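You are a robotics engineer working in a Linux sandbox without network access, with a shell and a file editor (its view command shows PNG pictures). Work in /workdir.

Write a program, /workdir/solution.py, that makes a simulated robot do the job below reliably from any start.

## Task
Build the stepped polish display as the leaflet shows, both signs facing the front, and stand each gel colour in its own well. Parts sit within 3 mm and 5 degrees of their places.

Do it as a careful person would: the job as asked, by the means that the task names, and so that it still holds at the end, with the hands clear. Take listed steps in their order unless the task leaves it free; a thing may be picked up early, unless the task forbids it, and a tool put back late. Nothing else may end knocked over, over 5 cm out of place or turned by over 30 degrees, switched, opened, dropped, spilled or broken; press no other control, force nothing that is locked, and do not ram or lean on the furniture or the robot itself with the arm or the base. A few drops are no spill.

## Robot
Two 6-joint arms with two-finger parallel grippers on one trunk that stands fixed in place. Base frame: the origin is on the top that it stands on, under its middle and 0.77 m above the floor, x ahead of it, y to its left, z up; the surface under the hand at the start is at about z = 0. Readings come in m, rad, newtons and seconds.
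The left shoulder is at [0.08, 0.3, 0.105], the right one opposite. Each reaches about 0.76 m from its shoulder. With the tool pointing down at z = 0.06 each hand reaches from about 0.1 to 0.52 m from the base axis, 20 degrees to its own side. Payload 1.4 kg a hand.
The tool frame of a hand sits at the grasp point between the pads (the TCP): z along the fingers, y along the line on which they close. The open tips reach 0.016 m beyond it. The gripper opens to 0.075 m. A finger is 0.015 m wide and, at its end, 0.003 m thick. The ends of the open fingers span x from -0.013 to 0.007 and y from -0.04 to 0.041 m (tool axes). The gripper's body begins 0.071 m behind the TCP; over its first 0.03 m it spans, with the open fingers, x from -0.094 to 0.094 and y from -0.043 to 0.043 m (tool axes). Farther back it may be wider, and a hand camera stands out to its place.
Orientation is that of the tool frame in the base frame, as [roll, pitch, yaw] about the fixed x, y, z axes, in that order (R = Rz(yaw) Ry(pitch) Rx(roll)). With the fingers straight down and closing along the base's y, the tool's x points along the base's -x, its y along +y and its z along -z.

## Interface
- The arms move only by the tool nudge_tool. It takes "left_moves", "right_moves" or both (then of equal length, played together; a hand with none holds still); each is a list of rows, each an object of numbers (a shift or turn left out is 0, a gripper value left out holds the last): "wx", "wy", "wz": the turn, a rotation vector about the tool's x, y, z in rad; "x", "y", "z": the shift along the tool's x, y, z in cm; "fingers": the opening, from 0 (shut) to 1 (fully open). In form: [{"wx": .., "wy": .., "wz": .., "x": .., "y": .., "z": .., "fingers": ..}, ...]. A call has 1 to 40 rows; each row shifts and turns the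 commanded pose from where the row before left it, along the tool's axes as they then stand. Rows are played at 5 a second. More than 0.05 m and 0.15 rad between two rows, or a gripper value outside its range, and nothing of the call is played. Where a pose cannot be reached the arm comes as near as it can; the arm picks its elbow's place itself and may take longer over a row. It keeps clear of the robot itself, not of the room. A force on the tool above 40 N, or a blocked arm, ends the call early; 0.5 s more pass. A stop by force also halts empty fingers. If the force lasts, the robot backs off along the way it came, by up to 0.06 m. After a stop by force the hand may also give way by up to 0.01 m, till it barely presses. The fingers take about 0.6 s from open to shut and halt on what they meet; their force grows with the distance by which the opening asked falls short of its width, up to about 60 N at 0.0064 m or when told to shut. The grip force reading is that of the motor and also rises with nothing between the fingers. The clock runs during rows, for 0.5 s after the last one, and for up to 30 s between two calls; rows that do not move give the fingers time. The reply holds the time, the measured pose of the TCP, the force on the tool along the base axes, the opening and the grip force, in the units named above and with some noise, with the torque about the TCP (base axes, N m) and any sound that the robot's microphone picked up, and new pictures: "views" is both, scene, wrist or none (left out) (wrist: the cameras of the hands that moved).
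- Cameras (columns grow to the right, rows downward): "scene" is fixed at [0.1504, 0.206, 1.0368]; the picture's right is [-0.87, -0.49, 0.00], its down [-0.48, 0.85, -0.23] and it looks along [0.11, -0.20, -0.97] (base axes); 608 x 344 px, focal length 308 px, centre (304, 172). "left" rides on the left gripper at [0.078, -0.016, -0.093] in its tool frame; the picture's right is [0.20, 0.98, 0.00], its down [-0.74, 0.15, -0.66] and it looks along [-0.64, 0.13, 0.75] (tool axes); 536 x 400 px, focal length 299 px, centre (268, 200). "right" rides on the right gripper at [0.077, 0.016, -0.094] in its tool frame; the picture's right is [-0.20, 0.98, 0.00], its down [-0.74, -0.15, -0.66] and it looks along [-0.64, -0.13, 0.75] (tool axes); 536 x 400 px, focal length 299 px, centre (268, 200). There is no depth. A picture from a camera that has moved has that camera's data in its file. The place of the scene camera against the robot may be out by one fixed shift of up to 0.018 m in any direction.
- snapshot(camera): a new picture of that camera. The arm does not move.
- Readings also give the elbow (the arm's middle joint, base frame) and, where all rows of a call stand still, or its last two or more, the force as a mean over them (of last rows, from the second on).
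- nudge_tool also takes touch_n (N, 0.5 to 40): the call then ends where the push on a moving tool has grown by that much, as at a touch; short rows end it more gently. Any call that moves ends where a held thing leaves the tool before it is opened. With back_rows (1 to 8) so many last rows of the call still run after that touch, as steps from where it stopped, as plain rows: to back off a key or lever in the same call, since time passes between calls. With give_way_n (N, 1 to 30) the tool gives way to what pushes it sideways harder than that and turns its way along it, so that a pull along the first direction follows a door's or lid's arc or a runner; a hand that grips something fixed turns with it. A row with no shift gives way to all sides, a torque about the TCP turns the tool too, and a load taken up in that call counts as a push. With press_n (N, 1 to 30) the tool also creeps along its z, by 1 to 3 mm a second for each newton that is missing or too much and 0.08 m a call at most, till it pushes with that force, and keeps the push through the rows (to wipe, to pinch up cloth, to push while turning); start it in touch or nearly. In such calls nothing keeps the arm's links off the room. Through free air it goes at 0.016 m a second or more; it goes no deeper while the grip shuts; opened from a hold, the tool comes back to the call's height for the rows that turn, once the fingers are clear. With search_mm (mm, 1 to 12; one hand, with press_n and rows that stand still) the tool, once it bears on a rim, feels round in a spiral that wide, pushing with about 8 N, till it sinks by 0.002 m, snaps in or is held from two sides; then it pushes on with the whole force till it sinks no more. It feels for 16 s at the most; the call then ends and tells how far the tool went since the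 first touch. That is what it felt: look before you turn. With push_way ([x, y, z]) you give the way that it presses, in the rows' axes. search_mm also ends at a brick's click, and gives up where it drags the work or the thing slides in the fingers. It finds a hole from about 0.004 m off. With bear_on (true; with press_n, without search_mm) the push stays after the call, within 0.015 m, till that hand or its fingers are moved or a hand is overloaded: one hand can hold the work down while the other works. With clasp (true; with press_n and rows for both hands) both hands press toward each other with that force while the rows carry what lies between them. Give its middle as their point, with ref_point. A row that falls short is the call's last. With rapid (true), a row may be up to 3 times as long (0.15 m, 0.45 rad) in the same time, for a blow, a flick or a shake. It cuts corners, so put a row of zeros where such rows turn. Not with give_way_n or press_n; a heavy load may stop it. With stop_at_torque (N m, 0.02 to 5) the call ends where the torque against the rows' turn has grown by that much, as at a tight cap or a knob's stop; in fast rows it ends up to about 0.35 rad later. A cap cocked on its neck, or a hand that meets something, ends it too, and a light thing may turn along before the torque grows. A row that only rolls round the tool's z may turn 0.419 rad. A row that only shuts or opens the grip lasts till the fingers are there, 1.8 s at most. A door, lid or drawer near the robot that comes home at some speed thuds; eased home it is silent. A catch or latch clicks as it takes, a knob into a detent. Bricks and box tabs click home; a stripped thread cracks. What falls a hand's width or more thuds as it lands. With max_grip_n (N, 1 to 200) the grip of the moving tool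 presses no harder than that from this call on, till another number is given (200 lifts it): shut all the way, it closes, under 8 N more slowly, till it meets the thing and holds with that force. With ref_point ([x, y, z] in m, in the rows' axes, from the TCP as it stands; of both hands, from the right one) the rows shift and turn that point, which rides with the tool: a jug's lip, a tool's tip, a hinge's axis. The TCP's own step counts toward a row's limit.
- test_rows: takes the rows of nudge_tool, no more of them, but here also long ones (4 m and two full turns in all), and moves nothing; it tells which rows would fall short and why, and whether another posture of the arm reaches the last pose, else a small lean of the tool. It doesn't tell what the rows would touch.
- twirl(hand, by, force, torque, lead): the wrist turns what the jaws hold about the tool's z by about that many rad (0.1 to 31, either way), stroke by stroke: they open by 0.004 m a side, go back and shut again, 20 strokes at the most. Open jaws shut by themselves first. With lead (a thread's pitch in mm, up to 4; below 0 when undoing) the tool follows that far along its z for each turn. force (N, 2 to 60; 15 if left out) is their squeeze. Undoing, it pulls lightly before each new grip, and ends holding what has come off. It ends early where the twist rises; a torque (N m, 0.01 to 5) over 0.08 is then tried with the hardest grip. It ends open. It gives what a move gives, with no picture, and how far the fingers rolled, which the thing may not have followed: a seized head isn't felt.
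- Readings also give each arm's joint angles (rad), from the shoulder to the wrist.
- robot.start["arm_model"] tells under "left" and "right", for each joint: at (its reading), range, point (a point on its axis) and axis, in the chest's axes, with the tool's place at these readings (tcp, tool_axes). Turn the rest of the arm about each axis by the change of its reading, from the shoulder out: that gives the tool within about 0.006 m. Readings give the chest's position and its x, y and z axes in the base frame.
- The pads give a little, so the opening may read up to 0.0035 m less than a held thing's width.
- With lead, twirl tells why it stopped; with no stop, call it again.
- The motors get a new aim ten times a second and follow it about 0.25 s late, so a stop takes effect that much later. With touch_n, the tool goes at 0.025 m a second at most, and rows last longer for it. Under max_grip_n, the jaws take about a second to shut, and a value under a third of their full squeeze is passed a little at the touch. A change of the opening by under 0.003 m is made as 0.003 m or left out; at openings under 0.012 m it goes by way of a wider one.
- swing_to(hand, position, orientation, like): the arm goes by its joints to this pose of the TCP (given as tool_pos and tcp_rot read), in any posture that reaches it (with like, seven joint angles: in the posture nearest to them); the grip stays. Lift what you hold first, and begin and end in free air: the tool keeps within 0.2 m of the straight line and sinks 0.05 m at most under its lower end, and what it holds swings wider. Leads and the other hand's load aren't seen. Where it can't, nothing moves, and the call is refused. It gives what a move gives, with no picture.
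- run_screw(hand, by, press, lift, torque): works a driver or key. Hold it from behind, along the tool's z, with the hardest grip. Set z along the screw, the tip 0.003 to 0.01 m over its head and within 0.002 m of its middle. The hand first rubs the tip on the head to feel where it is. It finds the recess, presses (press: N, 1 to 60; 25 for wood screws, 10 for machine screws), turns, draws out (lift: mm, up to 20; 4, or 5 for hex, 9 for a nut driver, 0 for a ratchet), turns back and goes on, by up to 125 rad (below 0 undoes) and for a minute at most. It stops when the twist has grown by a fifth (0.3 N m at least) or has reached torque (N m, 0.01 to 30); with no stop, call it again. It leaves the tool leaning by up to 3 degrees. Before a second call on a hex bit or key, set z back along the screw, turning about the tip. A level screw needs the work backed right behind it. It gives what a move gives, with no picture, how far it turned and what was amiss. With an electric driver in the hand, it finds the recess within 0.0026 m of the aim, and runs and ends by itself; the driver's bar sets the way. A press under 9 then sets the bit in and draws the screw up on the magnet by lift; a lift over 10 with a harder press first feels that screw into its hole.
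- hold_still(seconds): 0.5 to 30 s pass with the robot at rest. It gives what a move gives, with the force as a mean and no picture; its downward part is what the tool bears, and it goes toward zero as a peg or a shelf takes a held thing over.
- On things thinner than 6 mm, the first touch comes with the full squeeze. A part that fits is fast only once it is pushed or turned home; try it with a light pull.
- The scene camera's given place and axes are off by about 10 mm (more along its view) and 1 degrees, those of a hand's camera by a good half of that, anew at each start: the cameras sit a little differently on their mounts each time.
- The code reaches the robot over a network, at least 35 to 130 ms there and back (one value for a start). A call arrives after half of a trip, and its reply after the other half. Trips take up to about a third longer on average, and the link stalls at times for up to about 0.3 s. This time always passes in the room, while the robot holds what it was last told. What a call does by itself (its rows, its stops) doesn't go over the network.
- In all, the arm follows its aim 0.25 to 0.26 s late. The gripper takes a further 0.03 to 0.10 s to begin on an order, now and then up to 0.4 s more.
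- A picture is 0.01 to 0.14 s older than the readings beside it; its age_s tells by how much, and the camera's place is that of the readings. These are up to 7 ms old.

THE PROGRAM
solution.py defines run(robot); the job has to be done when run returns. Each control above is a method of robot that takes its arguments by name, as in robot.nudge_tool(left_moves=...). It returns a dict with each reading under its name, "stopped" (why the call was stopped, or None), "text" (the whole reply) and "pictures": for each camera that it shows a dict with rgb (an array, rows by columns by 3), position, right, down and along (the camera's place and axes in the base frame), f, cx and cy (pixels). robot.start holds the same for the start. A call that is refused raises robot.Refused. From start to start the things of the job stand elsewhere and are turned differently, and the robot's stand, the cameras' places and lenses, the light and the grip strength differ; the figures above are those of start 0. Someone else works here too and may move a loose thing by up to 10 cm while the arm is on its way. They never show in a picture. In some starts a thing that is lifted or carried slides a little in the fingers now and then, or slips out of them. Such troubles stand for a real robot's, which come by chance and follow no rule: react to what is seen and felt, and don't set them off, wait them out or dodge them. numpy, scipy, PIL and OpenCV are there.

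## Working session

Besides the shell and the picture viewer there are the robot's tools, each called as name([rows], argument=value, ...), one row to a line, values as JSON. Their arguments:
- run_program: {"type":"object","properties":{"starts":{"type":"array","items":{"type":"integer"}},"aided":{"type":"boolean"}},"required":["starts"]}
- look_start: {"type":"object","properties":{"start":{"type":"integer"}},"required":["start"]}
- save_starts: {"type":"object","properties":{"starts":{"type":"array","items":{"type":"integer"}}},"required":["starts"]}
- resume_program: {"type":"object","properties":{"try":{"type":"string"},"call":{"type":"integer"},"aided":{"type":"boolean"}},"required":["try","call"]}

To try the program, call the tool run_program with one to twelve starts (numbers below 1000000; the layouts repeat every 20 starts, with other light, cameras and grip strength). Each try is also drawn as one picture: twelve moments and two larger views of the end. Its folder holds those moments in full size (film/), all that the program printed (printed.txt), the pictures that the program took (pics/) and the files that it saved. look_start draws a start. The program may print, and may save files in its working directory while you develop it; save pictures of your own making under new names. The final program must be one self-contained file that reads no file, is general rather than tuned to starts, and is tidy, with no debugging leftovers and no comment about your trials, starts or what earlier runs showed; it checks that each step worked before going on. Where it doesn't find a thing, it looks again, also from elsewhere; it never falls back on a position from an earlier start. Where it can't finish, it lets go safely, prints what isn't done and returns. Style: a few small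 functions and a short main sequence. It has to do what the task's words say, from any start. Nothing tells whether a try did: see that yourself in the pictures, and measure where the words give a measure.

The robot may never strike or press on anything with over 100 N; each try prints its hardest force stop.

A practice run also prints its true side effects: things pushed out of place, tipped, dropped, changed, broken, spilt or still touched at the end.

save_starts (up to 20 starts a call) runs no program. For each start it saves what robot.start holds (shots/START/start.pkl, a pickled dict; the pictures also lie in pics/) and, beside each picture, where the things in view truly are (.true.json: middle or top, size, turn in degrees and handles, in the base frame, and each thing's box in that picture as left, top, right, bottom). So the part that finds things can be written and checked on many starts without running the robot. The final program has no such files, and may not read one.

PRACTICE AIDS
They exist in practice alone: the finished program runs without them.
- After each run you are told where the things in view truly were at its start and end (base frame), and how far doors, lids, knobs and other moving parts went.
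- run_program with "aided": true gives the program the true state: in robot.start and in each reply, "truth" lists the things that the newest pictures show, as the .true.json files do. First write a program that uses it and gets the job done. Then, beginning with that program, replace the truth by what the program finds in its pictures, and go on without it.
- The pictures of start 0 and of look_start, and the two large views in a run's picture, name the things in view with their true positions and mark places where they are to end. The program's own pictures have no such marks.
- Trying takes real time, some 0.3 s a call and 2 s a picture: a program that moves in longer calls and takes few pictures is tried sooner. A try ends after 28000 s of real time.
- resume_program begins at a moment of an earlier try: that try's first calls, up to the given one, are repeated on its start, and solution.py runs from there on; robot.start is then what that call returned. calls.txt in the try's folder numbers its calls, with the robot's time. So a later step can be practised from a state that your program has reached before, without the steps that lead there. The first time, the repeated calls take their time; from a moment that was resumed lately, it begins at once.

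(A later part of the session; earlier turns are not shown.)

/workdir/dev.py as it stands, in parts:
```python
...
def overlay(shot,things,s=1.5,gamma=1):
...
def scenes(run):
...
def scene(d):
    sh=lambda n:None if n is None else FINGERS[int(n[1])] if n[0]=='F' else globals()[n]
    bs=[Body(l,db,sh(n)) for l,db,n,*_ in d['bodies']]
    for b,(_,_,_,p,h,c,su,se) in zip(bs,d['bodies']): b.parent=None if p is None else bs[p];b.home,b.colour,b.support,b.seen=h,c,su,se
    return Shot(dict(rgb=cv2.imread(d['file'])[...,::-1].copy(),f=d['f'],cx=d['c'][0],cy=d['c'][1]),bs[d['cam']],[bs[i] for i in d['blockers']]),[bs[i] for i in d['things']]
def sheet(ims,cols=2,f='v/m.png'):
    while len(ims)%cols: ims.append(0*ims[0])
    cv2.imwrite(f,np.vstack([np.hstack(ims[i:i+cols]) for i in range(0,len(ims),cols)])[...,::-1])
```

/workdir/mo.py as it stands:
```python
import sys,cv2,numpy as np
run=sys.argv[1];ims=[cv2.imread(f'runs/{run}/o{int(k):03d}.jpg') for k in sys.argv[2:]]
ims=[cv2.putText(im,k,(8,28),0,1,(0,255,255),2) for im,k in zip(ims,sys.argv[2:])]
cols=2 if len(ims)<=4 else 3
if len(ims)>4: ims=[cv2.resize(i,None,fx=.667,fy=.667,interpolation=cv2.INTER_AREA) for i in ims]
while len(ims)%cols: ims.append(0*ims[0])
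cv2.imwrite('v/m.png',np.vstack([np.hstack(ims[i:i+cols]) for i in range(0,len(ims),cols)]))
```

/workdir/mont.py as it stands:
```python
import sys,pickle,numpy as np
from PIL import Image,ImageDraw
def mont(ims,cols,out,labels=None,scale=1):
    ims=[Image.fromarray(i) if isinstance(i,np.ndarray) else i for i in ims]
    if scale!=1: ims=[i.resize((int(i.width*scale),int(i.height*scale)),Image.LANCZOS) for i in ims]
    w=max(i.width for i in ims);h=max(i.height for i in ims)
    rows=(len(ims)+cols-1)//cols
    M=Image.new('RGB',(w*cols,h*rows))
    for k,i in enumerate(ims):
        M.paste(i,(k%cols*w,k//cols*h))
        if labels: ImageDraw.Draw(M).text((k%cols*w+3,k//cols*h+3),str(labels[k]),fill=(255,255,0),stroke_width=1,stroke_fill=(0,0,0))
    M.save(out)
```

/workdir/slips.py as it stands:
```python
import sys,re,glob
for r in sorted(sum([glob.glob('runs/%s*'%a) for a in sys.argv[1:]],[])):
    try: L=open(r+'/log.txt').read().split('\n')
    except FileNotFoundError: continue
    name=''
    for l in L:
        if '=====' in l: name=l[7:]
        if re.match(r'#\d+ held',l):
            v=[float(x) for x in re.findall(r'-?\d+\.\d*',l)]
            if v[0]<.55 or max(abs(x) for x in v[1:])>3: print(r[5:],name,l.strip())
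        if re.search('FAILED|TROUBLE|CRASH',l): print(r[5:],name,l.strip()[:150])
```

run_program(starts=[20,21,26,27,28,29,31,33])

```text
start 20: the program ran to its end; ended at 1057 s after 855 calls; force stops 0; side effects: none; picture: runs/045_start20/film.png
truly, at the start (base frame, m): display base middle [0.286, 0.003, 0.008], turned 167.0 degrees; header sign middle [0.321, -0.511, 0.029], turned 179.0 degrees; price sign middle [0.436, 0.292, 0.022], turned -86.0 degrees; bottle shelf middle [0.231, 0.281, 0.02], turned -85.0 degrees; bottle shelf middle [0.304, 0.283, 0.02], turned -87.0 degrees; bottle shelf middle [0.378, 0.285, 0.02], turned -85.0 degrees; side panel middle [0.33, -0.461, 0.087], turned -91.0 degrees; side panel middle [0.33, -0.411, 0.087], turned -91.0 degrees; pink gel polish middle [0.354, -0.264, 0.04], turned -90.0 degrees; red gel polish middle [0.238, -0.322, 0.04], turned -90.0 degrees; orange gel polish middle [0.412, -0.206, 0.04], turned -90.0 degrees; yellow gel polish middle [0.296, -0.264, 0.04], turned -90.0 degrees; green gel polish middle [0.412, -0.322, 0.04], turned -90.0 degrees; teal gel polish middle [0.238, -0.206, 0.04], turned -90.0 degrees; blue gel polish middle [0.296, -0.322, 0.04], turned -90.0 degrees; purple gel polish middle [0.396, -0.252, 0.04], turned 88.0 degrees
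truly, at the end (base frame, m): display base middle [0.25, -0.004, 0.008], turned -90.0 degrees; header sign middle [0.328, -0.003, 0.166], turned -90.0 degrees; price sign middle [0.163, -0.005, 0.024], turned -90.0 degrees; bottle shelf middle [0.202, -0.004, 0.034], turned -90.0 degrees; bottle shelf middle [0.247, -0.004, 0.059], turned -90.0 degrees; bottle shelf middle [0.293, -0.003, 0.084], turned -89.0 degrees; side panel middle [0.259, -0.098, 0.088], turned -90.0 degrees; side panel middle [0.258, 0.092, 0.088], turned -90.0 degrees; pink gel polish middle [0.202, 0.058, 0.066], turned -75.0 degrees; red gel polish middle [0.202, 0.016, 0.066], turned -60.0 degrees; orange gel polish middle [0.202, -0.025, 0.066], turned -104.0 degrees; yellow gel polish middle [0.202, -0.066, 0.066], turned -104.0 degrees; green gel polish middle [0.248, 0.058, 0.091], turned -90.0 degrees; teal gel polish middle [0.247, 0.017, 0.091], turned -105.0 degrees; blue gel polish middle [0.248, -0.025, 0.091], turned -90.0 degrees; purple gel polish middle [0.248, -0.067, 0.091], turned 73.0 degrees
The display is finished.

start 21: the program ran to its end; ended at 1312 s after 1123 calls; force stops 0; side effects: none; picture: runs/045_start21/film.png
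truly, at the start (base frame, m): display base middle [0.22, -0.035, 0.008], turned 84.0 degrees; header sign middle [0.239, -0.575, 0.029], turned -165.0 degrees; price sign middle [0.38, 0.257, 0.022], turned -89.0 degrees; bottle shelf middle [0.175, 0.255, 0.02], turned -88.0 degrees; bottle shelf middle [0.248, 0.253, 0.02], turned -90.0 degrees; bottle shelf middle [0.321, 0.252, 0.02], turned -88.0 degrees; side panel middle [0.233, -0.524, 0.087], turned -75.0 degrees; side panel middle [0.22, -0.476, 0.087], turned -75.0 degrees; pink gel polish middle [0.307, -0.307, 0.04], turned -88.0 degrees; red gel polish middle [0.193, -0.37, 0.04], turned -88.0 degrees; orange gel polish middle [0.363, -0.247, 0.04], turned -88.0 degrees; yellow gel polish middle [0.249, -0.31, 0.04], turned -88.0 degrees; green gel polish middle [0.36, -0.375, 0.04], turned -15.0 degrees; teal gel polish middle [0.189, -0.254, 0.04], turned -88.0 degrees; blue gel polish middle [0.251, -0.368, 0.04], turned -88.0 degrees; purple gel polish middle [0.365, -0.305, 0.04], turned -88.0 degrees
truly, at the end (base frame, m): display base middle [0.248, -0.041, 0.008], turned -90.0 degrees; header sign middle [0.326, -0.041, 0.166], turned -90.0 degrees; price sign middle [0.161, -0.04, 0.024], turned -90.0 degrees; bottle shelf middle [0.2, -0.04, 0.034], turned -90.0 degrees; bottle shelf middle [0.245, -0.04, 0.059], turned -90.0 degrees; bottle shelf middle [0.291, -0.04, 0.084], turned -90.0 degrees; side panel middle [0.257, -0.135, 0.088], turned -90.0 degrees; side panel middle [0.257, 0.055, 0.088], turned -90.0 degrees; pink gel polish middle [0.199, 0.023, 0.066], turned -73.0 degrees; red gel polish middle [0.199, -0.019, 0.066], turned -14.0 degrees; orange gel polish middle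 [0.199, -0.061, 0.066], turned -103.0 degrees; yellow gel polish middle [0.2, -0.102, 0.066], turned -43.0 degrees; green gel polish middle [0.245, 0.024, 0.091], turned -1.0 degrees; teal gel polish middle [0.244, -0.019, 0.091], turned -59.0 degrees; blue gel polish middle [0.244, -0.06, 0.091], turned -58.0 degrees; purple gel polish middle [0.244, -0.103, 0.091], turned -88.0 degrees
The display is finished.

start 26: the program ran to its end; ended at 968 s after 834 calls; force stops 0; side effects: none; picture: runs/045_start26/film.png
truly, at the start (base frame, m): display base middle [0.219, 0.047, 0.008], turned -70.0 degrees; header sign middle [0.268, -0.481, 0.029], turned -166.0 degrees; price sign middle [0.381, 0.356, 0.022], turned -86.0 degrees; bottle shelf middle [0.176, 0.345, 0.02], turned -85.0 degrees; bottle shelf middle [0.249, 0.347, 0.02], turned -87.0 degrees; bottle shelf middle [0.322, 0.349, 0.02], turned -86.0 degrees; side panel middle [0.264, -0.43, 0.087], turned -76.0 degrees; side panel middle [0.252, -0.382, 0.087], turned -76.0 degrees; pink gel polish middle [0.304, -0.214, 0.04], turned -90.0 degrees; red gel polish middle [0.188, -0.272, 0.04], turned -90.0 degrees; orange gel polish middle [0.362, -0.156, 0.04], turned -90.0 degrees; yellow gel polish middle [0.246, -0.214, 0.04], turned -90.0 degrees; green gel polish middle [0.354, -0.27, 0.04], turned -86.0 degrees; teal gel polish middle [0.188, -0.156, 0.04], turned -90.0 degrees; blue gel polish middle [0.246, -0.272, 0.04], turned -90.0 degrees; purple gel polish middle [0.347, -0.207, 0.04], turned 171.0 degrees
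truly, at the end (base frame, m): display base middle [0.255, 0.032, 0.008], turned -90.0 degrees; header sign middle [0.332, 0.032, 0.166], turned -91.0 degrees; price sign middle [0.168, 0.032, 0.024], turned -90.0 degrees; bottle shelf middle [0.206, 0.033, 0.034], turned 89.0 degrees; bottle shelf middle [0.253, 0.033, 0.059], turned 90.0 degrees; bottle shelf middle [0.299, 0.033, 0.084], turned 89.0 degrees; side panel middle [0.262, -0.063, 0.088], turned -90.0 degrees; side panel middle [0.264, 0.127, 0.088], turned -91.0 degrees; pink gel polish middle [0.207, 0.096, 0.066], turned -91.0 degrees; red gel polish middle [0.207, 0.054, 0.066], turned -30.0 degrees; orange gel polish middle [0.205, 0.012, 0.066], turned -121.0 degrees; yellow gel polish middle [0.206, -0.03, 0.066], turned -106.0 degrees; green gel polish middle [0.254, 0.097, 0.091], turned -86.0 degrees; teal gel polish middle [0.252, 0.054, 0.091], turned -121.0 degrees; blue gel polish middle [0.252, 0.011, 0.091], turned -76.0 degrees; purple gel polish middle [0.252, -0.029, 0.091], turned 156.0 degrees
The display is finished.

start 27: the program ran to its end; ended at 997 s after 703 calls; force stops 0; side effects: none; picture: runs/045_start27/film.png
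truly, at the start (base frame, m): display base middle [0.31, -0.004, 0.008], turned 94.0 degrees; header sign middle [0.274, -0.51, 0.029], turned 180.0 degrees; price sign middle [0.381, 0.291, 0.022], turned -88.0 degrees; bottle shelf middle [0.176, 0.285, 0.02], turned -87.0 degrees; bottle shelf middle [0.322, 0.286, 0.02], turned -87.0 degrees; side panel middle [0.282, -0.46, 0.087], turned -90.0 degrees; side panel middle [0.282, -0.41, 0.087], turned -90.0 degrees; pink gel polish middle [0.308, -0.26, 0.04], turned -89.0 degrees; red gel polish middle [0.193, -0.32, 0.04], turned -89.0 degrees; orange gel polish middle [0.365, -0.201, 0.04], turned -89.0 degrees; yellow gel polish middle [0.25, -0.261, 0.04], turned -89.0 degrees; green gel polish middle [0.367, -0.317, 0.04], turned -89.0 degrees; teal gel polish middle [0.191, -0.204, 0.04], turned -89.0 degrees; blue gel polish middle [0.251, -0.319, 0.04], turned -89.0 degrees; purple gel polish middle [0.366, -0.259, 0.04], turned -89.0 degrees; white gel polish middle [0.249, -0.203, 0.04], turned -89.0 degrees
truly, at the end (base frame, m): display base middle [0.251, -0.001, 0.008], turned -89.0 degrees; header sign middle [0.328, 0.0, 0.166], turned -89.0 degrees; price sign middle [0.164, -0.006, 0.029], turned -90.0 degrees; bottle shelf middle [0.203, -0.001, 0.034], turned -89.0 degrees; bottle shelf middle [0.249, 0.0, 0.059], turned -89.0 degrees; bottle shelf middle [0.295, 0.0, 0.084], turned -89.0 degrees; side panel middle [0.26, -0.096, 0.089], turned -90.0 degrees; side panel middle [0.258, 0.095, 0.089], turned -89.0 degrees; pink gel polish middle [0.308, -0.26, 0.04], turned -89.0 degrees; red gel polish middle [0.193, -0.32, 0.04], turned -89.0 degrees; orange gel polish middle [0.365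, -0.201, 0.04], turned -89.0 degrees; yellow gel polish middle [0.25, -0.261, 0.04], turned -89.0 degrees; green gel polish middle [0.367, -0.317, 0.04], turned -89.0 degrees; teal gel polish middle [0.191, -0.204, 0.04], turned -89.0 degrees; blue gel polish middle [0.251, -0.319, 0.04], turned -89.0 degrees; purple gel polish middle [0.366, -0.259, 0.04], turned -89.0 degrees
Stopped, because no grasp fits. Not done: price sign, white, grey, brown, black, green, teal, blue, purple, pink, red, orange, yellow

start 28: the program ran to its end; ended at 1675 s after 1313 calls; force stops 0; side effects: none; picture: runs/045_start28/film.png
truly, at the start (base frame, m): display base middle [0.3, 0.067, 0.008], turned -1.0 degrees; header sign middle [0.347, -0.464, 0.029], turned -178.0 degrees; price sign middle [0.434, 0.339, 0.022], turned -94.0 degrees; bottle shelf middle [0.23, 0.357, 0.02], turned -93.0 degrees; bottle shelf middle [0.302, 0.349, 0.02], turned -95.0 degrees; bottle shelf middle [0.375, 0.341, 0.02], turned -94.0 degrees; side panel middle [0.353, -0.414, 0.087], turned -88.0 degrees; side panel middle [0.351, -0.374, 0.086], turned -88.0 degrees; pink gel polish middle [0.365, -0.211, 0.04], turned -90.0 degrees; red gel polish middle [0.249, -0.269, 0.04], turned -90.0 degrees; orange gel polish middle [0.422, -0.153, 0.04], turned -90.0 degrees; yellow gel polish middle [0.307, -0.224, 0.04], turned 107.0 degrees; green gel polish middle [0.423, -0.269, 0.04], turned -90.0 degrees; teal gel polish middle [0.248, -0.153, 0.04], turned -90.0 degrees; blue gel polish middle [0.307, -0.269, 0.04], turned -90.0 degrees; purple gel polish middle [0.422, -0.211, 0.04], turned -90.0 degrees
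truly, at the end (base frame, m): display base middle [0.248, 0.029, 0.008], turned -89.0 degrees; header sign middle [0.326, 0.031, 0.166], turned -89.0 degrees; price sign middle [0.161, 0.027, 0.024], turned -89.0 degrees; bottle shelf middle [0.199, 0.027, 0.034], turned 91.0 degrees; bottle shelf middle [0.245, 0.028, 0.059], turned 91.0 degrees; bottle shelf middle [0.291, 0.03, 0.084], turned 91.0 degrees; side panel middle [0.258, -0.066, 0.088], turned -89.0 degrees; side panel middle [0.254, 0.124, 0.088], turned -89.0 degrees; pink gel polish middle [0.198, 0.09, 0.066], turned -89.0 degrees; red gel polish middle [0.2, 0.048, 0.066], turned -75.0 degrees; orange gel polish middle [0.199, 0.006, 0.066], turned -89.0 degrees; yellow gel polish middle [0.2, -0.037, 0.066], turned 94.0 degrees; green gel polish middle [0.243, 0.09, 0.091], turned -88.0 degrees; teal gel polish middle [0.244, 0.05, 0.091], turned -134.0 degrees; blue gel polish middle [0.245, 0.007, 0.091], turned -88.0 degrees; purple gel polish middle [0.246, -0.035, 0.091], turned -104.0 degrees
The display is finished.

start 29: the program ran to its end; ended at 1174 s after 930 calls; force stops 0; side effects: none; picture: runs/045_start29/film.png
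truly, at the start (base frame, m): display base middle [0.333, 0.062, 0.008], turned 5.0 degrees; header sign middle [0.281, -0.471, 0.029], turned -170.0 degrees; price sign middle [0.439, 0.325, 0.022], turned -94.0 degrees; bottle shelf middle [0.235, 0.342, 0.02], turned -93.0 degrees; bottle shelf middle [0.317, 0.309, 0.02], turned 89.0 degrees; bottle shelf middle [0.38, 0.326, 0.02], turned -93.0 degrees; side panel middle [0.281, -0.42, 0.087], turned -80.0 degrees; side panel middle [0.273, -0.371, 0.087], turned -80.0 degrees; pink gel polish middle [0.354, -0.214, 0.04], turned -90.0 degrees; red gel polish middle [0.238, -0.272, 0.04], turned -90.0 degrees; orange gel polish middle [0.412, -0.156, 0.04], turned -90.0 degrees; yellow gel polish middle [0.296, -0.214, 0.04], turned -90.0 degrees; green gel polish middle [0.412, -0.272, 0.04], turned -90.0 degrees; teal gel polish middle [0.225, -0.153, 0.04], turned -152.0 degrees; blue gel polish middle [0.296, -0.272, 0.04], turned -90.0 degrees; purple gel polish middle [0.428, -0.224, 0.04], turned 80.0 degrees
truly, at the end (base frame, m): display base middle [0.25, 0.026, 0.008], turned -90.0 degrees; header sign middle [0.327, 0.027, 0.166], turned -90.0 degrees; price sign middle [0.163, 0.025, 0.024], turned -90.0 degrees; bottle shelf middle [0.201, 0.026, 0.034], turned 90.0 degrees; bottle shelf middle [0.246, 0.026, 0.059], turned -90.0 degrees; bottle shelf middle [0.292, 0.027, 0.084], turned 90.0 degrees; side panel middle [0.258, -0.069, 0.088], turned -90.0 degrees; side panel middle [0.257, 0.121, 0.088], turned -90.0 degrees; pink gel polish middle [0.2, 0.089, 0.066], turned -90.0 degrees; red gel polish middle [0.2, 0.046, 0.066], turned -75.0 degrees; orange gel polish middle [0.202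, 0.004, 0.066], turned -105.0 degrees; yellow gel polish middle [0.2, -0.037, 0.066], turned -104.0 degrees; green gel polish middle [0.247, 0.09, 0.091], turned -59.0 degrees; teal gel polish middle [0.245, 0.047, 0.091], turned 164.0 degrees; blue gel polish middle [0.246, 0.005, 0.091], turned -89.0 degrees; purple gel polish middle [0.247, -0.038, 0.091], turned 66.0 degrees
The display is finished.

start 31: the program ran to its end; ended at 1030 s after 876 calls; force stops 0; side effects: none; picture: runs/045_start31/film.png
truly, at the start (base frame, m): display base middle [0.287, -0.016, 0.008], turned 83.0 degrees; header sign middle [0.304, -0.5, 0.029], turned 180.0 degrees; price sign middle [0.433, 0.267, 0.022], turned -91.0 degrees; bottle shelf middle [0.228, 0.274, 0.02], turned -90.0 degrees; bottle shelf middle [0.301, 0.27, 0.02], turned -92.0 degrees; bottle shelf middle [0.374, 0.265, 0.02], turned -91.0 degrees; side panel middle [0.312, -0.45, 0.087], turned -90.0 degrees; side panel middle [0.312, -0.4, 0.087], turned -90.0 degrees; pink gel polish middle [0.354, -0.264, 0.04], turned -90.0 degrees; red gel polish middle [0.238, -0.322, 0.04], turned -90.0 degrees; orange gel polish middle [0.413, -0.193, 0.04], turned -177.0 degrees; yellow gel polish middle [0.296, -0.264, 0.04], turned -90.0 degrees; green gel polish middle [0.422, -0.339, 0.04], turned -66.0 degrees; teal gel polish middle [0.245, -0.212, 0.04], turned 85.0 degrees; blue gel polish middle [0.296, -0.322, 0.04], turned -90.0 degrees; purple gel polish middle [0.428, -0.254, 0.04], turned -164.0 degrees
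truly, at the end (base frame, m): display base middle [0.255, -0.015, 0.008], turned -90.0 degrees; header sign middle [0.333, -0.014, 0.166], turned -90.0 degrees; price sign middle [0.168, -0.015, 0.024], turned -90.0 degrees; bottle shelf middle [0.207, -0.015, 0.034], turned -90.0 degrees; bottle shelf middle [0.253, -0.014, 0.059], turned -90.0 degrees; bottle shelf middle [0.299, -0.014, 0.084], turned -90.0 degrees; side panel middle [0.264, -0.109, 0.088], turned -90.0 degrees; side panel middle [0.264, 0.081, 0.088], turned -90.0 degrees; pink gel polish middle [0.205, 0.049, 0.066], turned -75.0 degrees; red gel polish middle [0.206, 0.006, 0.066], turned -45.0 degrees; orange gel polish middle [0.205, -0.036, 0.066], turned 168.0 degrees; yellow gel polish middle [0.206, -0.077, 0.066], turned -105.0 degrees; green gel polish middle [0.253, 0.048, 0.091], turned -67.0 degrees; teal gel polish middle [0.254, 0.007, 0.091], turned 70.0 degrees; blue gel polish middle [0.253, -0.034, 0.091], turned -90.0 degrees; purple gel polish middle [0.252, -0.077, 0.091], turned -164.0 degrees
The display is finished.

start 33: the program ran to its end; ended at 1138 s after 975 calls; force stops 0; side effects: none; picture: runs/045_start33/film.png
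truly, at the start (base frame, m): display base middle [0.278, -0.051, 0.008], turned -85.0 degrees; header sign middle [0.257, -0.548, 0.029], turned -179.0 degrees; price sign middle [0.432, 0.225, 0.022], turned -93.0 degrees; bottle shelf middle [0.227, 0.237, 0.02], turned -92.0 degrees; bottle shelf middle [0.3, 0.231, 0.02], turned -94.0 degrees; bottle shelf middle [0.373, 0.224, 0.02], turned -92.0 degrees; side panel middle [0.264, -0.498, 0.087], turned -89.0 degrees; side panel middle [0.263, -0.448, 0.087], turned -89.0 degrees; pink gel polish middle [0.354, -0.314, 0.04], turned -90.0 degrees; red gel polish middle [0.224, -0.372, 0.04], turned 125.0 degrees; orange gel polish middle [0.404, -0.237, 0.04], turned 112.0 degrees; yellow gel polish middle [0.296, -0.314, 0.04], turned -90.0 degrees; green gel polish middle [0.412, -0.372, 0.04], turned -90.0 degrees; teal gel polish middle [0.238, -0.256, 0.04], turned -90.0 degrees; blue gel polish middle [0.296, -0.372, 0.04], turned -90.0 degrees; purple gel polish middle [0.412, -0.314, 0.04], turned -90.0 degrees
truly, at the end (base frame, m): display base middle [0.256, -0.037, 0.008], turned -90.0 degrees; header sign middle [0.333, -0.038, 0.166], turned -91.0 degrees; price sign middle [0.169, -0.037, 0.024], turned -91.0 degrees; bottle shelf middle [0.207, -0.037, 0.034], turned -90.0 degrees; bottle shelf middle [0.253, -0.038, 0.059], turned -90.0 degrees; bottle shelf middle [0.299, -0.037, 0.084], turned -90.0 degrees; side panel middle [0.265, 0.058, 0.088], turned -90.0 degrees; side panel middle [0.263, -0.132, 0.088], turned -90.0 degrees; pink gel polish middle [0.206, 0.026, 0.066], turned -76.0 degrees; red gel polish middle [0.206, -0.016, 0.066], turned 169.0 degrees; orange gel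 polish middle [0.206, -0.058, 0.066], turned 112.0 degrees; yellow gel polish middle [0.207, -0.101, 0.066], turned -91.0 degrees; green gel polish middle [0.253, 0.025, 0.091], turned -76.0 degrees; teal gel polish middle [0.253, -0.017, 0.091], turned -90.0 degrees; blue gel polish middle [0.252, -0.059, 0.091], turned -76.0 degrees; purple gel polish middle [0.252, -0.102, 0.091], turned -91.0 degrees
The display is finished.
```

```bash
cd /workdir; python3 slips.py 045 | cut -c1-170; awk '/===== price/{f=1} f' runs/045_start27/log.txt | sed 's/  */ /g' | cut -c1-150 | grep -vE "^ (white|grey|brown|black|green|teal|blue|purple|pink|red|orange|yellow) " | head -70; grep -h hues runs/045*/log.txt | head -12 | cut -c1-330
```

```text
045_start21 left side panel FAILED complete the left side panel does not sit in its place
045_start21 header sign #69 held 0.72 130 [-0.    0.02  3.62 -0.14 -0.46 -0.07]
045_start21 price sign #108 held 0.73 49 [-0.39  0.06  2.68  0.03  7.54  0.02]
045_start26 header sign #55 held 0.83 107 [-0.    0.13  4.92  0.16 -0.3   0.02]
045_start27 header sign #59 held 0.98 121 [0.   0.16 4.26 0.07 0.19 0.1 ]
045_start27 price sign #72 held 0.73 52 [ 1.29 -0.   -5.21  0.06 -3.85 -0.01]
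045_start27 price sign FAILED complete the price sign does not sit in its place
045_start27 price sign FAILED complete no grasp fits
045_start27 price sign FAILED complete no grasp fits
045_start27 price sign FAILED complete no grasp fits
045_start27 price sign FAILED complete no grasp fits
045_start27 price sign FAILED complete no grasp fits
045_start27 price sign FAILED complete no grasp fits
045_start28 left side panel FAILED complete the left side panel does not sit in its place
045_start28 right side panel FAILED complete the right side panel does not sit in its place
045_start28 front shelf #56 held 0.99 191 [ -1.43   0.07 -11.77   0.03   0.29  -0.08]
045_start28 header sign #111 held 0.92 132 [-0.15  0.03  5.54  0.01 -0.04  0.12]
045_start28 header sign FAILED complete it did not go in
045_start28 header sign #147 held 0.92 134 [ 0.    0.04 -4.47 -0.05  1.17  0.09]
045_start29  FAILED turn_base it is not where it was
045_start29  TROUBLE right stopped in row 4 (right hand): the held thing left the tool; the commanded pose is now the measured one (348.9 46.1 64.7 y-82.5 t165.5) 
045_start29  FAILED turn_base the right arm did not get there: stopped in row 4 (right hand): the held thing left the tool; the commanded pose is now the measured 
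045_start29 header sign #64 held 0.78 132 [-0.08  0.13  4.79  0.12 -0.59  0.07]
045_start29 black #114 held 0.88 174 [ 2.17  0.03  2.47  0.01  3.58 -0.  ]
045_start29 green #123 held 0.66 166 [-3.27 -0.02 -0.43 -0.09 -0.74  0.  ]
045_start29 green #125 held 0.82 166 [ 4.98  0.05  2.48  0.05  2.21 -0.  ]
045_start31 header sign #71 held 0.79 89 [ 0.    0.13  4.25  0.05  0.48 -0.03]
045_start31 white #96 held 0.9 125 [-1.79  0.05 -4.59 -0.05  2.84  0.  ]
045_start33 left side panel FAILED complete the left side panel does not sit in its place
045_start33 header sign #72 held 0.92 143 [-0.19  0.03  4.84  0.04 -0.23  0.05]
 ===== price sign
 chose left -3.0 (347.9 290.1 103.8 y-177.5 t155.0)
#68 read (382.9 292.5 3.7 y-87.4 t0.7) 0.98 119 1.9
 chose left 3.49 (383.3 292.6 35.7 y92.6 t179.3)
#69 reach (380.7 290.5 3.7 y-87.4 t0.7) 0.96 70
#70 reach (380.8 290.5 3.8 y-87.4 t0.6) 0.87 70
 over [ -0.4 -0.71 -15.48 0.07 0.21 -0.19]
 down [-0.79 0.01 -1.63 -0.14 -0.27 0.1 ]
 take 3.0 [-0.38 -0.32 0.6 -0.25 -0.27 -0.02]
#71 held 0.71 49 [ 0.05 -0.04 0.3 -0.05 0.58 -0. ]
 chose left -1.69 (165.6 1.0 37.1 y90.5 t179.7)
#72 held 0.73 52 [ 1.29 -0. -5.21 0.06 -3.85 -0.01]
#73 held 0.7 54 [0.24 0.02 0.67 0.06 0.28 0.02]
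#74 align [0.96, 0.0, 0.75, 0.97, 0.97, 0.71, 0.0, 0.74]
 is [-5.06 1.99 24.87 0.46 3.01 0.22]
#75 held 0.72 53 [-0.06 0.01 0.09 -0.01 0.32 0.03]
#76 align [1.0, 0.0, 0.35, 0.95, 0.98, 0.72, 0.0, 0.7]
 is [-2.18 2.22 20.6 0.33 3.44 0.26]
 peck 1 10 [-4.16 -0.32 -3.68] [-4. -0.] [-0.5 -0.9 0.7]
 peck -1 10 [ 4.28 -0.18 -3.3 ] [ 3.5 -0.32] [ 1. -2.1 2. ]
 push [4.16 0.3 3.5 ] [ 4.16 -0.03 3.68] [-0.3 -0.1 3.1]
 push [4.23 0.35 3.36] [4.23 0.11 3.38] [-0.5 -0.7 5. ]
 push [ 4.5 -1.12 3.35] [ 4.5 -1.26 3.15] [0.1 1.9 3.6]
 push [4.77 0.02 3.14] [ 4.78 -0.12 2.29] [0.1 1.1 6.5]
#77 free
 sits price sign 0.77 70 7.7 [ 6.33 -0.41 0.59 0.58 -5.81 0.06] 0.5 
 chose right -2.86 (233.9 -0.8 205.0 y-179.3 t145.0)
#78 view [0.0, 0.96, 0.88, 0.0, 0.98, 0.97, 0.8, 0.0]
 sits price sign 0.0 0 0.0 [0. 0. 0. 0. 0. 0.] 0.0 
 chose left -3.0 (177.1 72.7 150.0 y140.6 t155.0)
#79 view [0.79, 0.91, 0.88, 0.98, 0.96, 0.95, 1.0, 0.4]
 sits price sign 0.88 117 8.73 [ 9.04 2.69 -1.23 0.14 -6.19 0.35] 2.36 
 chose right -3.0 (178.6 -75.9 150.0 y-139.4 t155.0)
#80 view [0.98, 0.91, 0.92, 0.99, 0.96, 0.94, 1.0, 0.42]
 sits price sign 1.0 121 7.3 [-7.98 7.86 -7.97 4.11 -1.48 3.14] 0.84 
 FAILED complete the price sign does not sit in its place
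#81 locate (252.9 -0.2 0.0 y-89.6 t0.0) 0.58 248 0.89
 hues blue 0.08/1.35 pink 0.01/1.09 orange 0.02/1.37 yellow 0.04/2.16 purple 0.01/1.46 green 0.01/1.77 white 0.00/1.09 red 0.05/1.13 grey 0.01/1.25 te
#82 found 
#83 found
 ===== price sign
 chose left -3.0 (138.7 5.0 98.0 y-176.5 t155.0)
#84 read (189.7 4.4 -6.6 y-85.8 t7.5) 0.95 19 0.0
 FAILED complete no grasp fits
#85 locate (253.0 -0.5 0.0 y-89.6 t0.0) 0.58 258 0.88
 hues blue 0.14/1.10 orange 0.01/1.46 pink 0.00/0.99 yellow 0.00/1.87 red 0.01/1.25 grey 0.01/1.20 purple 0.00/1.41 green 0.02/1.68 white 0.00/0.99 te
#86 found 
#87 found
 ===== price sign
 chose left -3.0 (154.8 1.7 93.4 y-175.8 t155.0)
#88 read (188.9 5.4 -6.7 y-84.8 t7.3) 0.9 20 0.0
 FAILED complete no grasp fits
#89 locate (253.1 -0.5 0.0 y-89.6 t0.0) 0.57 252 0.88
 hues pink 0.00/0.90 orange 0.01/1.51 blue 0.09/1.03 yellow 0.00/1.95 white 0.01/0.90 grey 0.01/1.31 red 0.01/1.19 green 0.01/1.70 purple 0.01/1.39 br
#90 found 
#91 found
 ===== price sign
 chose left -3.0 (154.2 2.3 93.3 y-174.9 t155.0)
#92 read (189.2 5.4 -6.7 y-83.5 t7.5) 0.96 25 0.0
 FAILED complete no grasp fits
#93 locate (253.2 -0.0 0.0 y-89.5 t0.0) 0.61 261 0.89
 hues blue 0.18/0.97 orange 0.02/1.42 yellow 0.04/2.05 pink 0.01/0.97 red 0.06/1.26 purple 0.00/1.49 grey 0.00/1.28 white 0.00/0.97 green 0.03/1.70 te
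#94 found 
#95 found
 ===== price sign
 chose left -3.0 (154.5 2.1 93.3 y-173.6 t155.0)
#96 read (189.2 5.8 -6.7 y-83.3 t7.4) 0.96 24 0.0
 FAILED complete no grasp fits
#97 locate (253.3 -0.3 0.0 y-89.6 t0.0) 0.62 258 0.89
 hues blue 0.13/1.12 orange 0.01/1.38 pink 0.01/1.12 yellow 0.06/2.17 purple 0.00/1.44 grey 0.00/1.28 red 0.00/1.08 green 0.01/1.78 white 0.01/1.12 bl
 hues blue 0.08/1.11 red 0.13/0.94 pink 0.02/1.15 white 0.05/1.15 yellow 0.02/1.37 brown 0.40/0.94 black 0.20/1.61 teal 0.02/1.79 orange 0.04/1.06 grey 0.01/1.22 green 0.02/1.50 purple 0.07/1.11
 hues orange 0.02/1.25 yellow 0.08/2.23 teal 0.03/1.48 pink 0.03/1.13 brown 0.00/0.87 white 0.01/1.13 green 0.00/1.69 purple 0.02/1.34 black 0.01/1.71 red 0.02/0.87 blue 0.05/1.34 grey 0.00/1.15
 hues orange 0.00/1.21 pink 0.00/1.02 yellow 0.06/2.12 teal 0.02/1.40 white 0.01/1.02 brown 0.01/0.89 purple 0.01/1.41 green 0.00/1.72 blue 0.07/1.35 black 0.01/1.68 red 0.03/0.89 grey 0.00/1.21
 hues pink 0.03/0.90 blue 0.12/1.41 red 0.06/0.63 orange 0.01/0.99 brown 0.22/0.63 green 0.10/1.61 yellow 0.01/1.77 purple 0.01/1.43 white 0.01/0.90 teal 0.02/1.63 grey 0.02/1.29 black 0.05/1.98
 hues orange 0.01/1.41 blue 0.21/1.20 pink 0.01/0.96 yellow 0.01/1.99 white 0.00/0.96 red 0.02/1.21 purple 0.00/1.52 grey 0.01/1.27 green 0.03/1.64 brown 0.03/0.92 teal 0.02/1.20 black 0.10/0.92
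 hues blue 0.08/1.35 pink 0.01/1.09 orange 0.02/1.37 yellow 0.04/2.16 purple 0.01/1.46 green 0.01/1.77 white 0.00/1.09 red 0.05/1.13 grey 0.01/1.25 teal 0.03/1.35 black 0.00/1.41 brown 0.06/1.13
 hues blue 0.14/1.10 orange 0.01/1.46 pink 0.00/0.99 yellow 0.00/1.87 red 0.01/1.25 grey 0.01/1.20 purple 0.00/1.41 green 0.02/1.68 white 0.00/0.99 teal 0.03/1.10 brown 0.05/1.12 black 0.01/1.12
 hues pink 0.00/0.90 orange 0.01/1.51 blue 0.09/1.03 yellow 0.00/1.95 white 0.01/0.90 grey 0.01/1.31 red 0.01/1.19 green 0.01/1.70 purple 0.01/1.39 brown 0.11/1.10 black 0.01/1.10 teal 0.10/1.03
 hues blue 0.18/0.97 orange 0.02/1.42 yellow 0.04/2.05 pink 0.01/0.97 red 0.06/1.26 purple 0.00/1.49 grey 0.00/1.28 white 0.00/0.97 green 0.03/1.70 teal 0.05/0.97 brown 0.03/1.15 black 0.03/1.15
 hues blue 0.13/1.12 orange 0.01/1.38 pink 0.01/1.12 yellow 0.06/2.17 purple 0.00/1.44 grey 0.00/1.28 red 0.00/1.08 green 0.01/1.78 white 0.01/1.12 black 0.06/1.05 brown 0.02/1.05 teal 0.05/1.12
 hues blue 0.10/1.34 pink 0.01/0.95 orange 0.01/1.40 yellow 0.01/1.96 red 0.00/1.14 white 0.00/0.95 purple 0.00/1.36 grey 0.00/1.36 brown 0.04/1.14 green 0.01/1.70 teal 0.02/1.34 black 0.02/1.22
 hues red 0.11/1.02 yellow 0.04/1.55 blue 0.02/0.99 pink 0.00/0.82 white 0.01/0.82 brown 0.01/1.02 black 0.00/1.78 orange 0.00/1.20 green 0.00/1.75 teal 0.01/1.97 grey 0.00/1.40 purple 0.01/0.99
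```

```bash
cd /workdir && python3 mo.py 045_start27 71 72 73 77 79 80; for r in 044 045; do for f in runs/${r}_*/log.txt; do awk '/===== price/{f=1} /===== white/{f=0} f' $f | grep " held " | awk '{printf "%s/%s ",$3,$4}'; echo; done; done
```

```text
0.64/50 0.6/50 0.76/50 
0.72/50 0.71/49 0.9/50 
0.84/50 1.0/50 1.0/52 
0.79/53 0.98/53 1.0/53 
0.85/52 1.0/53 0.64/53 0.96/52 0.96/52 0.98/52 0.94/52 0.98/52 
0.7/50 0.93/54 0.94/53 0.92/53 0.96/52 
0.86/49 1.0/51 0.92/51 
0.73/49 0.87/47 0.98/48 0.98/51 0.98/51 0.94/51 0.98/51 0.98/51 0.96/51 0.98/51 0.96/51 0.96/51 0.86/51 0.98/51 0.96/51 0.98/51 0.96/51 0.98/51 0.98/51 0.98/51 0.96/51 0.98/51 0.98/51 0.9/51 0.96/51 0.96/51 1.0/51 
0.96/49 1.0/49 1.0/49 0.98/49 1.0/49 
0.71/49 0.73/52 0.7/54 0.72/53 
0.88/49 0.98/51 0.96/51 0.98/51 1.0/51 
0.78/50 0.88/49 1.0/49 
0.94/50 0.98/51 0.98/51 
0.73/51 0.88/50 0.8/49 0.78/49 0.8/49 0.82/49 0.8/49 
```

View /workdir/v/m.png

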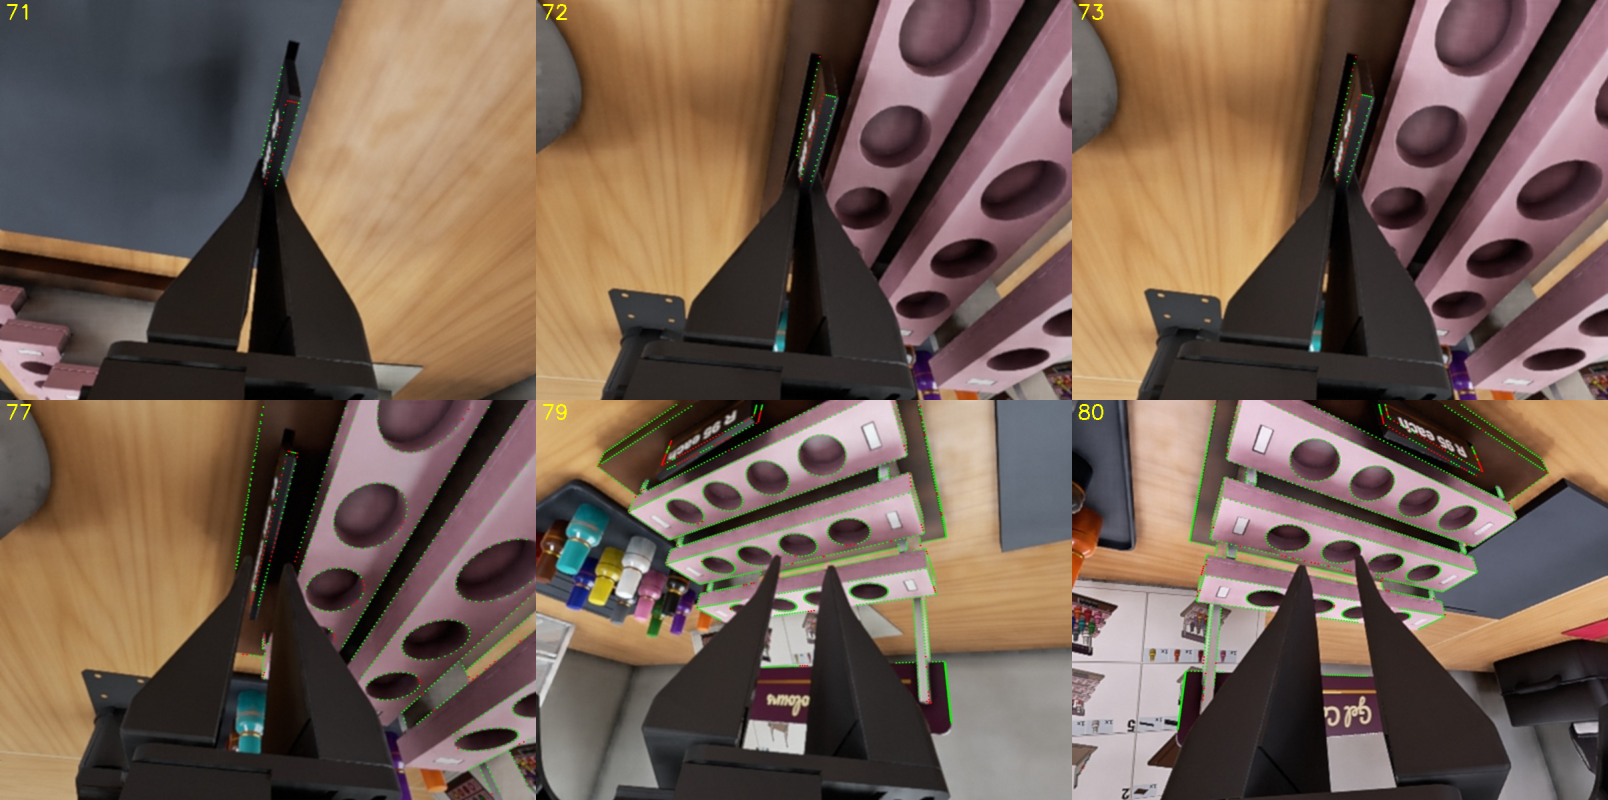

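```bash
cd /workdir && cat dev.py; cat mo.py
```

```text
import glob,pickle,time,json,sys
for f in sorted(glob.glob('/workdir/src/*.py')): exec(compile(open(f).read(),f,'exec'))
from mont import mont
np.set_printoptions(precision=2,suppress=True,linewidth=200)
def overlay(shot,things,s=1.5,gamma=1):
    im=cv2.resize((255*(shot.rgb/255)**gamma).astype(np.uint8),None,fx=s,fy=s,interpolation=cv2.INTER_CUBIC).copy()
    for t in things:
        r=shot.edges(t)
        if not len(r):continue
        px,n=shot.trace(t.pose,r);m=shot.match(t.pose,r,2);ok=(m[2]>.1)&(abs(((m[0]-px)*n).sum(1))<.9)
        for u,o in zip(px,ok): cv2.circle(im,tuple(np.round(((u+.5)*s-.5)*16).astype(int)),10,(0,255,0) if o else (255,0,0),-1,cv2.LINE_AA,4)
    return im

class R: pass
def truth(st):
    d={'things':list({(t['name'],tuple(t['centre'])):t for f in glob.glob(f'/workdir/shots/{st%20}/pics/*.true.json') for t in json.load(open(f))['things']}.values())}
    return [(t['name'],at(1000*t['centre'][0],1000*t['centre'][1],1000*t['foot_top_z'][0],t['yaw'])) for t in d['things']]
def P(T): return '(%.1f %.1f %.1f y%.1f t%.1f)'%(*T[:3,3],heading(T),tilt(T))
def load_cal(run,st,sel=None):
    import os
    start,log=pickle.load(open(f'/workdir/runs/{run:03d}_start{st}/log.pkl','rb'))
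    r=R();r.start=start;arms=[Arm(r,n) for n in ('left','right')];f=f'/workdir/runs/{run:03d}_start{st}/cal.pkl'
    if not os.path.exists(f):
        sel=sel or [0,1,3,8,12,14]
        for a in arms: calibrate_camera(a,[log[a.name][k] for k in sel])
        base,who=calibrate([(a,log[a.name][k]) for a in arms for k in sel])
        pickle.dump((base,[(a.errors,a.camera.local) for a in arms]),open(f,'wb'))
    base,c=pickle.load(open(f,'rb'))
    for a,(e,cam) in zip(arms,c): a.adopt(e);a.camera.local=cam
    return arms,log,base
def LOG(*a,**k): pass
def NAME(t): return t.colour or [n for n in ('PANEL','SHELF','HEADER','PRICE','BOTTLE','BASE') if globals()[n] is t.shape][0]
def pics_of(run):
    out=[]
    for f in sorted(glob.glob(f'/workdir/runs/{run}/pics/*.png'),key=lambda f:int(f.split('/')[-1].split('_')[0])):
        d=json.load(open(f[:-4]+'.json'));d['rgb']=cv2.imread(f)[...,::-1].copy();d['file']=f;out.append(d)
    return out
def pic_for(run,pics,k):
    o=cv2.resize(cv2.imread(f'/workdir/runs/{run}/o{k:03d}.jpg')[...,::-1],(67,50),interpolation=cv2.INTER_AREA).astype(float)
    for p in pics:
        if 'small' not in p: p['small']=cv2.resize(p['rgb'],(67,50),interpolation=cv2.INTER_AREA).astype(float)
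    return min(pics,key=lambda p:abs(p['small']-o).mean())

def scenes(run):
    import os
    out={};f=open(f'/workdir/runs/{run}/scenes.pkl','rb');ixf=f'/workdir/runs/{run}/sums.pkl'
    if not os.path.exists(ixf): pickle.dump({int(cv2.imread(p).sum()):p for p in glob.glob(f'/workdir/runs/{run}/pics/*.png')},open(ixf,'wb'))
    sums=pickle.load(open(ixf,'rb'))
    while True:
        try: d=pickle.load(f)
        except EOFError: return out
        d['file']=sums.get(d['sum']);out[d['k']]=d
def scene(d):
    sh=lambda n:None if n is None else FINGERS[int(n[1])] if n[0]=='F' else globals()[n]
    bs=[Body(l,db,sh(n)) for l,db,n,*_ in d['bodies']]
    for b,(_,_,_,p,h,c,su,se) in zip(bs,d['bodies']): b.parent=None if p is None else bs[p];b.home,b.colour,b.support,b.seen=h,c,su,se
    return Shot(dict(rgb=cv2.imread(d['file'])[...,::-1].copy(),f=d['f'],cx=d['c'][0],cy=d['c'][1]),bs[d['cam']],[bs[i] for i in d['blockers']]),[bs[i] for i in d['things']]
def sheet(ims,cols=2,f='v/m.png'):
    while len(ims)%cols: ims.append(0*ims[0])
    cv2.imwrite(f,np.vstack([np.hstack(ims[i:i+cols]) for i in range(0,len(ims),cols)])[...,::-1])
import sys,cv2,numpy as np
run=sys.argv[1];ims=[cv2.imread(f'runs/{run}/o{int(k):03d}.jpg') for k in sys.argv[2:]]
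ims=[cv2.putText(im,k,(8,28),0,1,(0,255,255),2) for im,k in zip(ims,sys.argv[2:])]
cols=2 if len(ims)<=4 else 3
if len(ims)>4: ims=[cv2.resize(i,None,fx=.667,fy=.667,interpolation=cv2.INTER_AREA) for i in ims]
while len(ims)%cols: ims.append(0*ims[0])
cv2.imwrite('v/m.png',np.vstack([np.hstack(ims[i:i+cols]) for i in range(0,len(ims),cols)]))
```

```bash
cd /workdir && cat > p1.py <<'E'
from dev import *
S=scenes('045_start27');ims=[]
for k in (71,72,73):
    sh,th=scene(S[k])
    for t in ([],th):
        im=overlay(sh,t,5,.5)[100:1000,1200:1700];ims.append(cv2.resize(im,None,fx=.55,fy=.9,interpolation=cv2.INTER_AREA))
sheet(ims,6)
E
python3 p1.py
```

```text
(no output)
```

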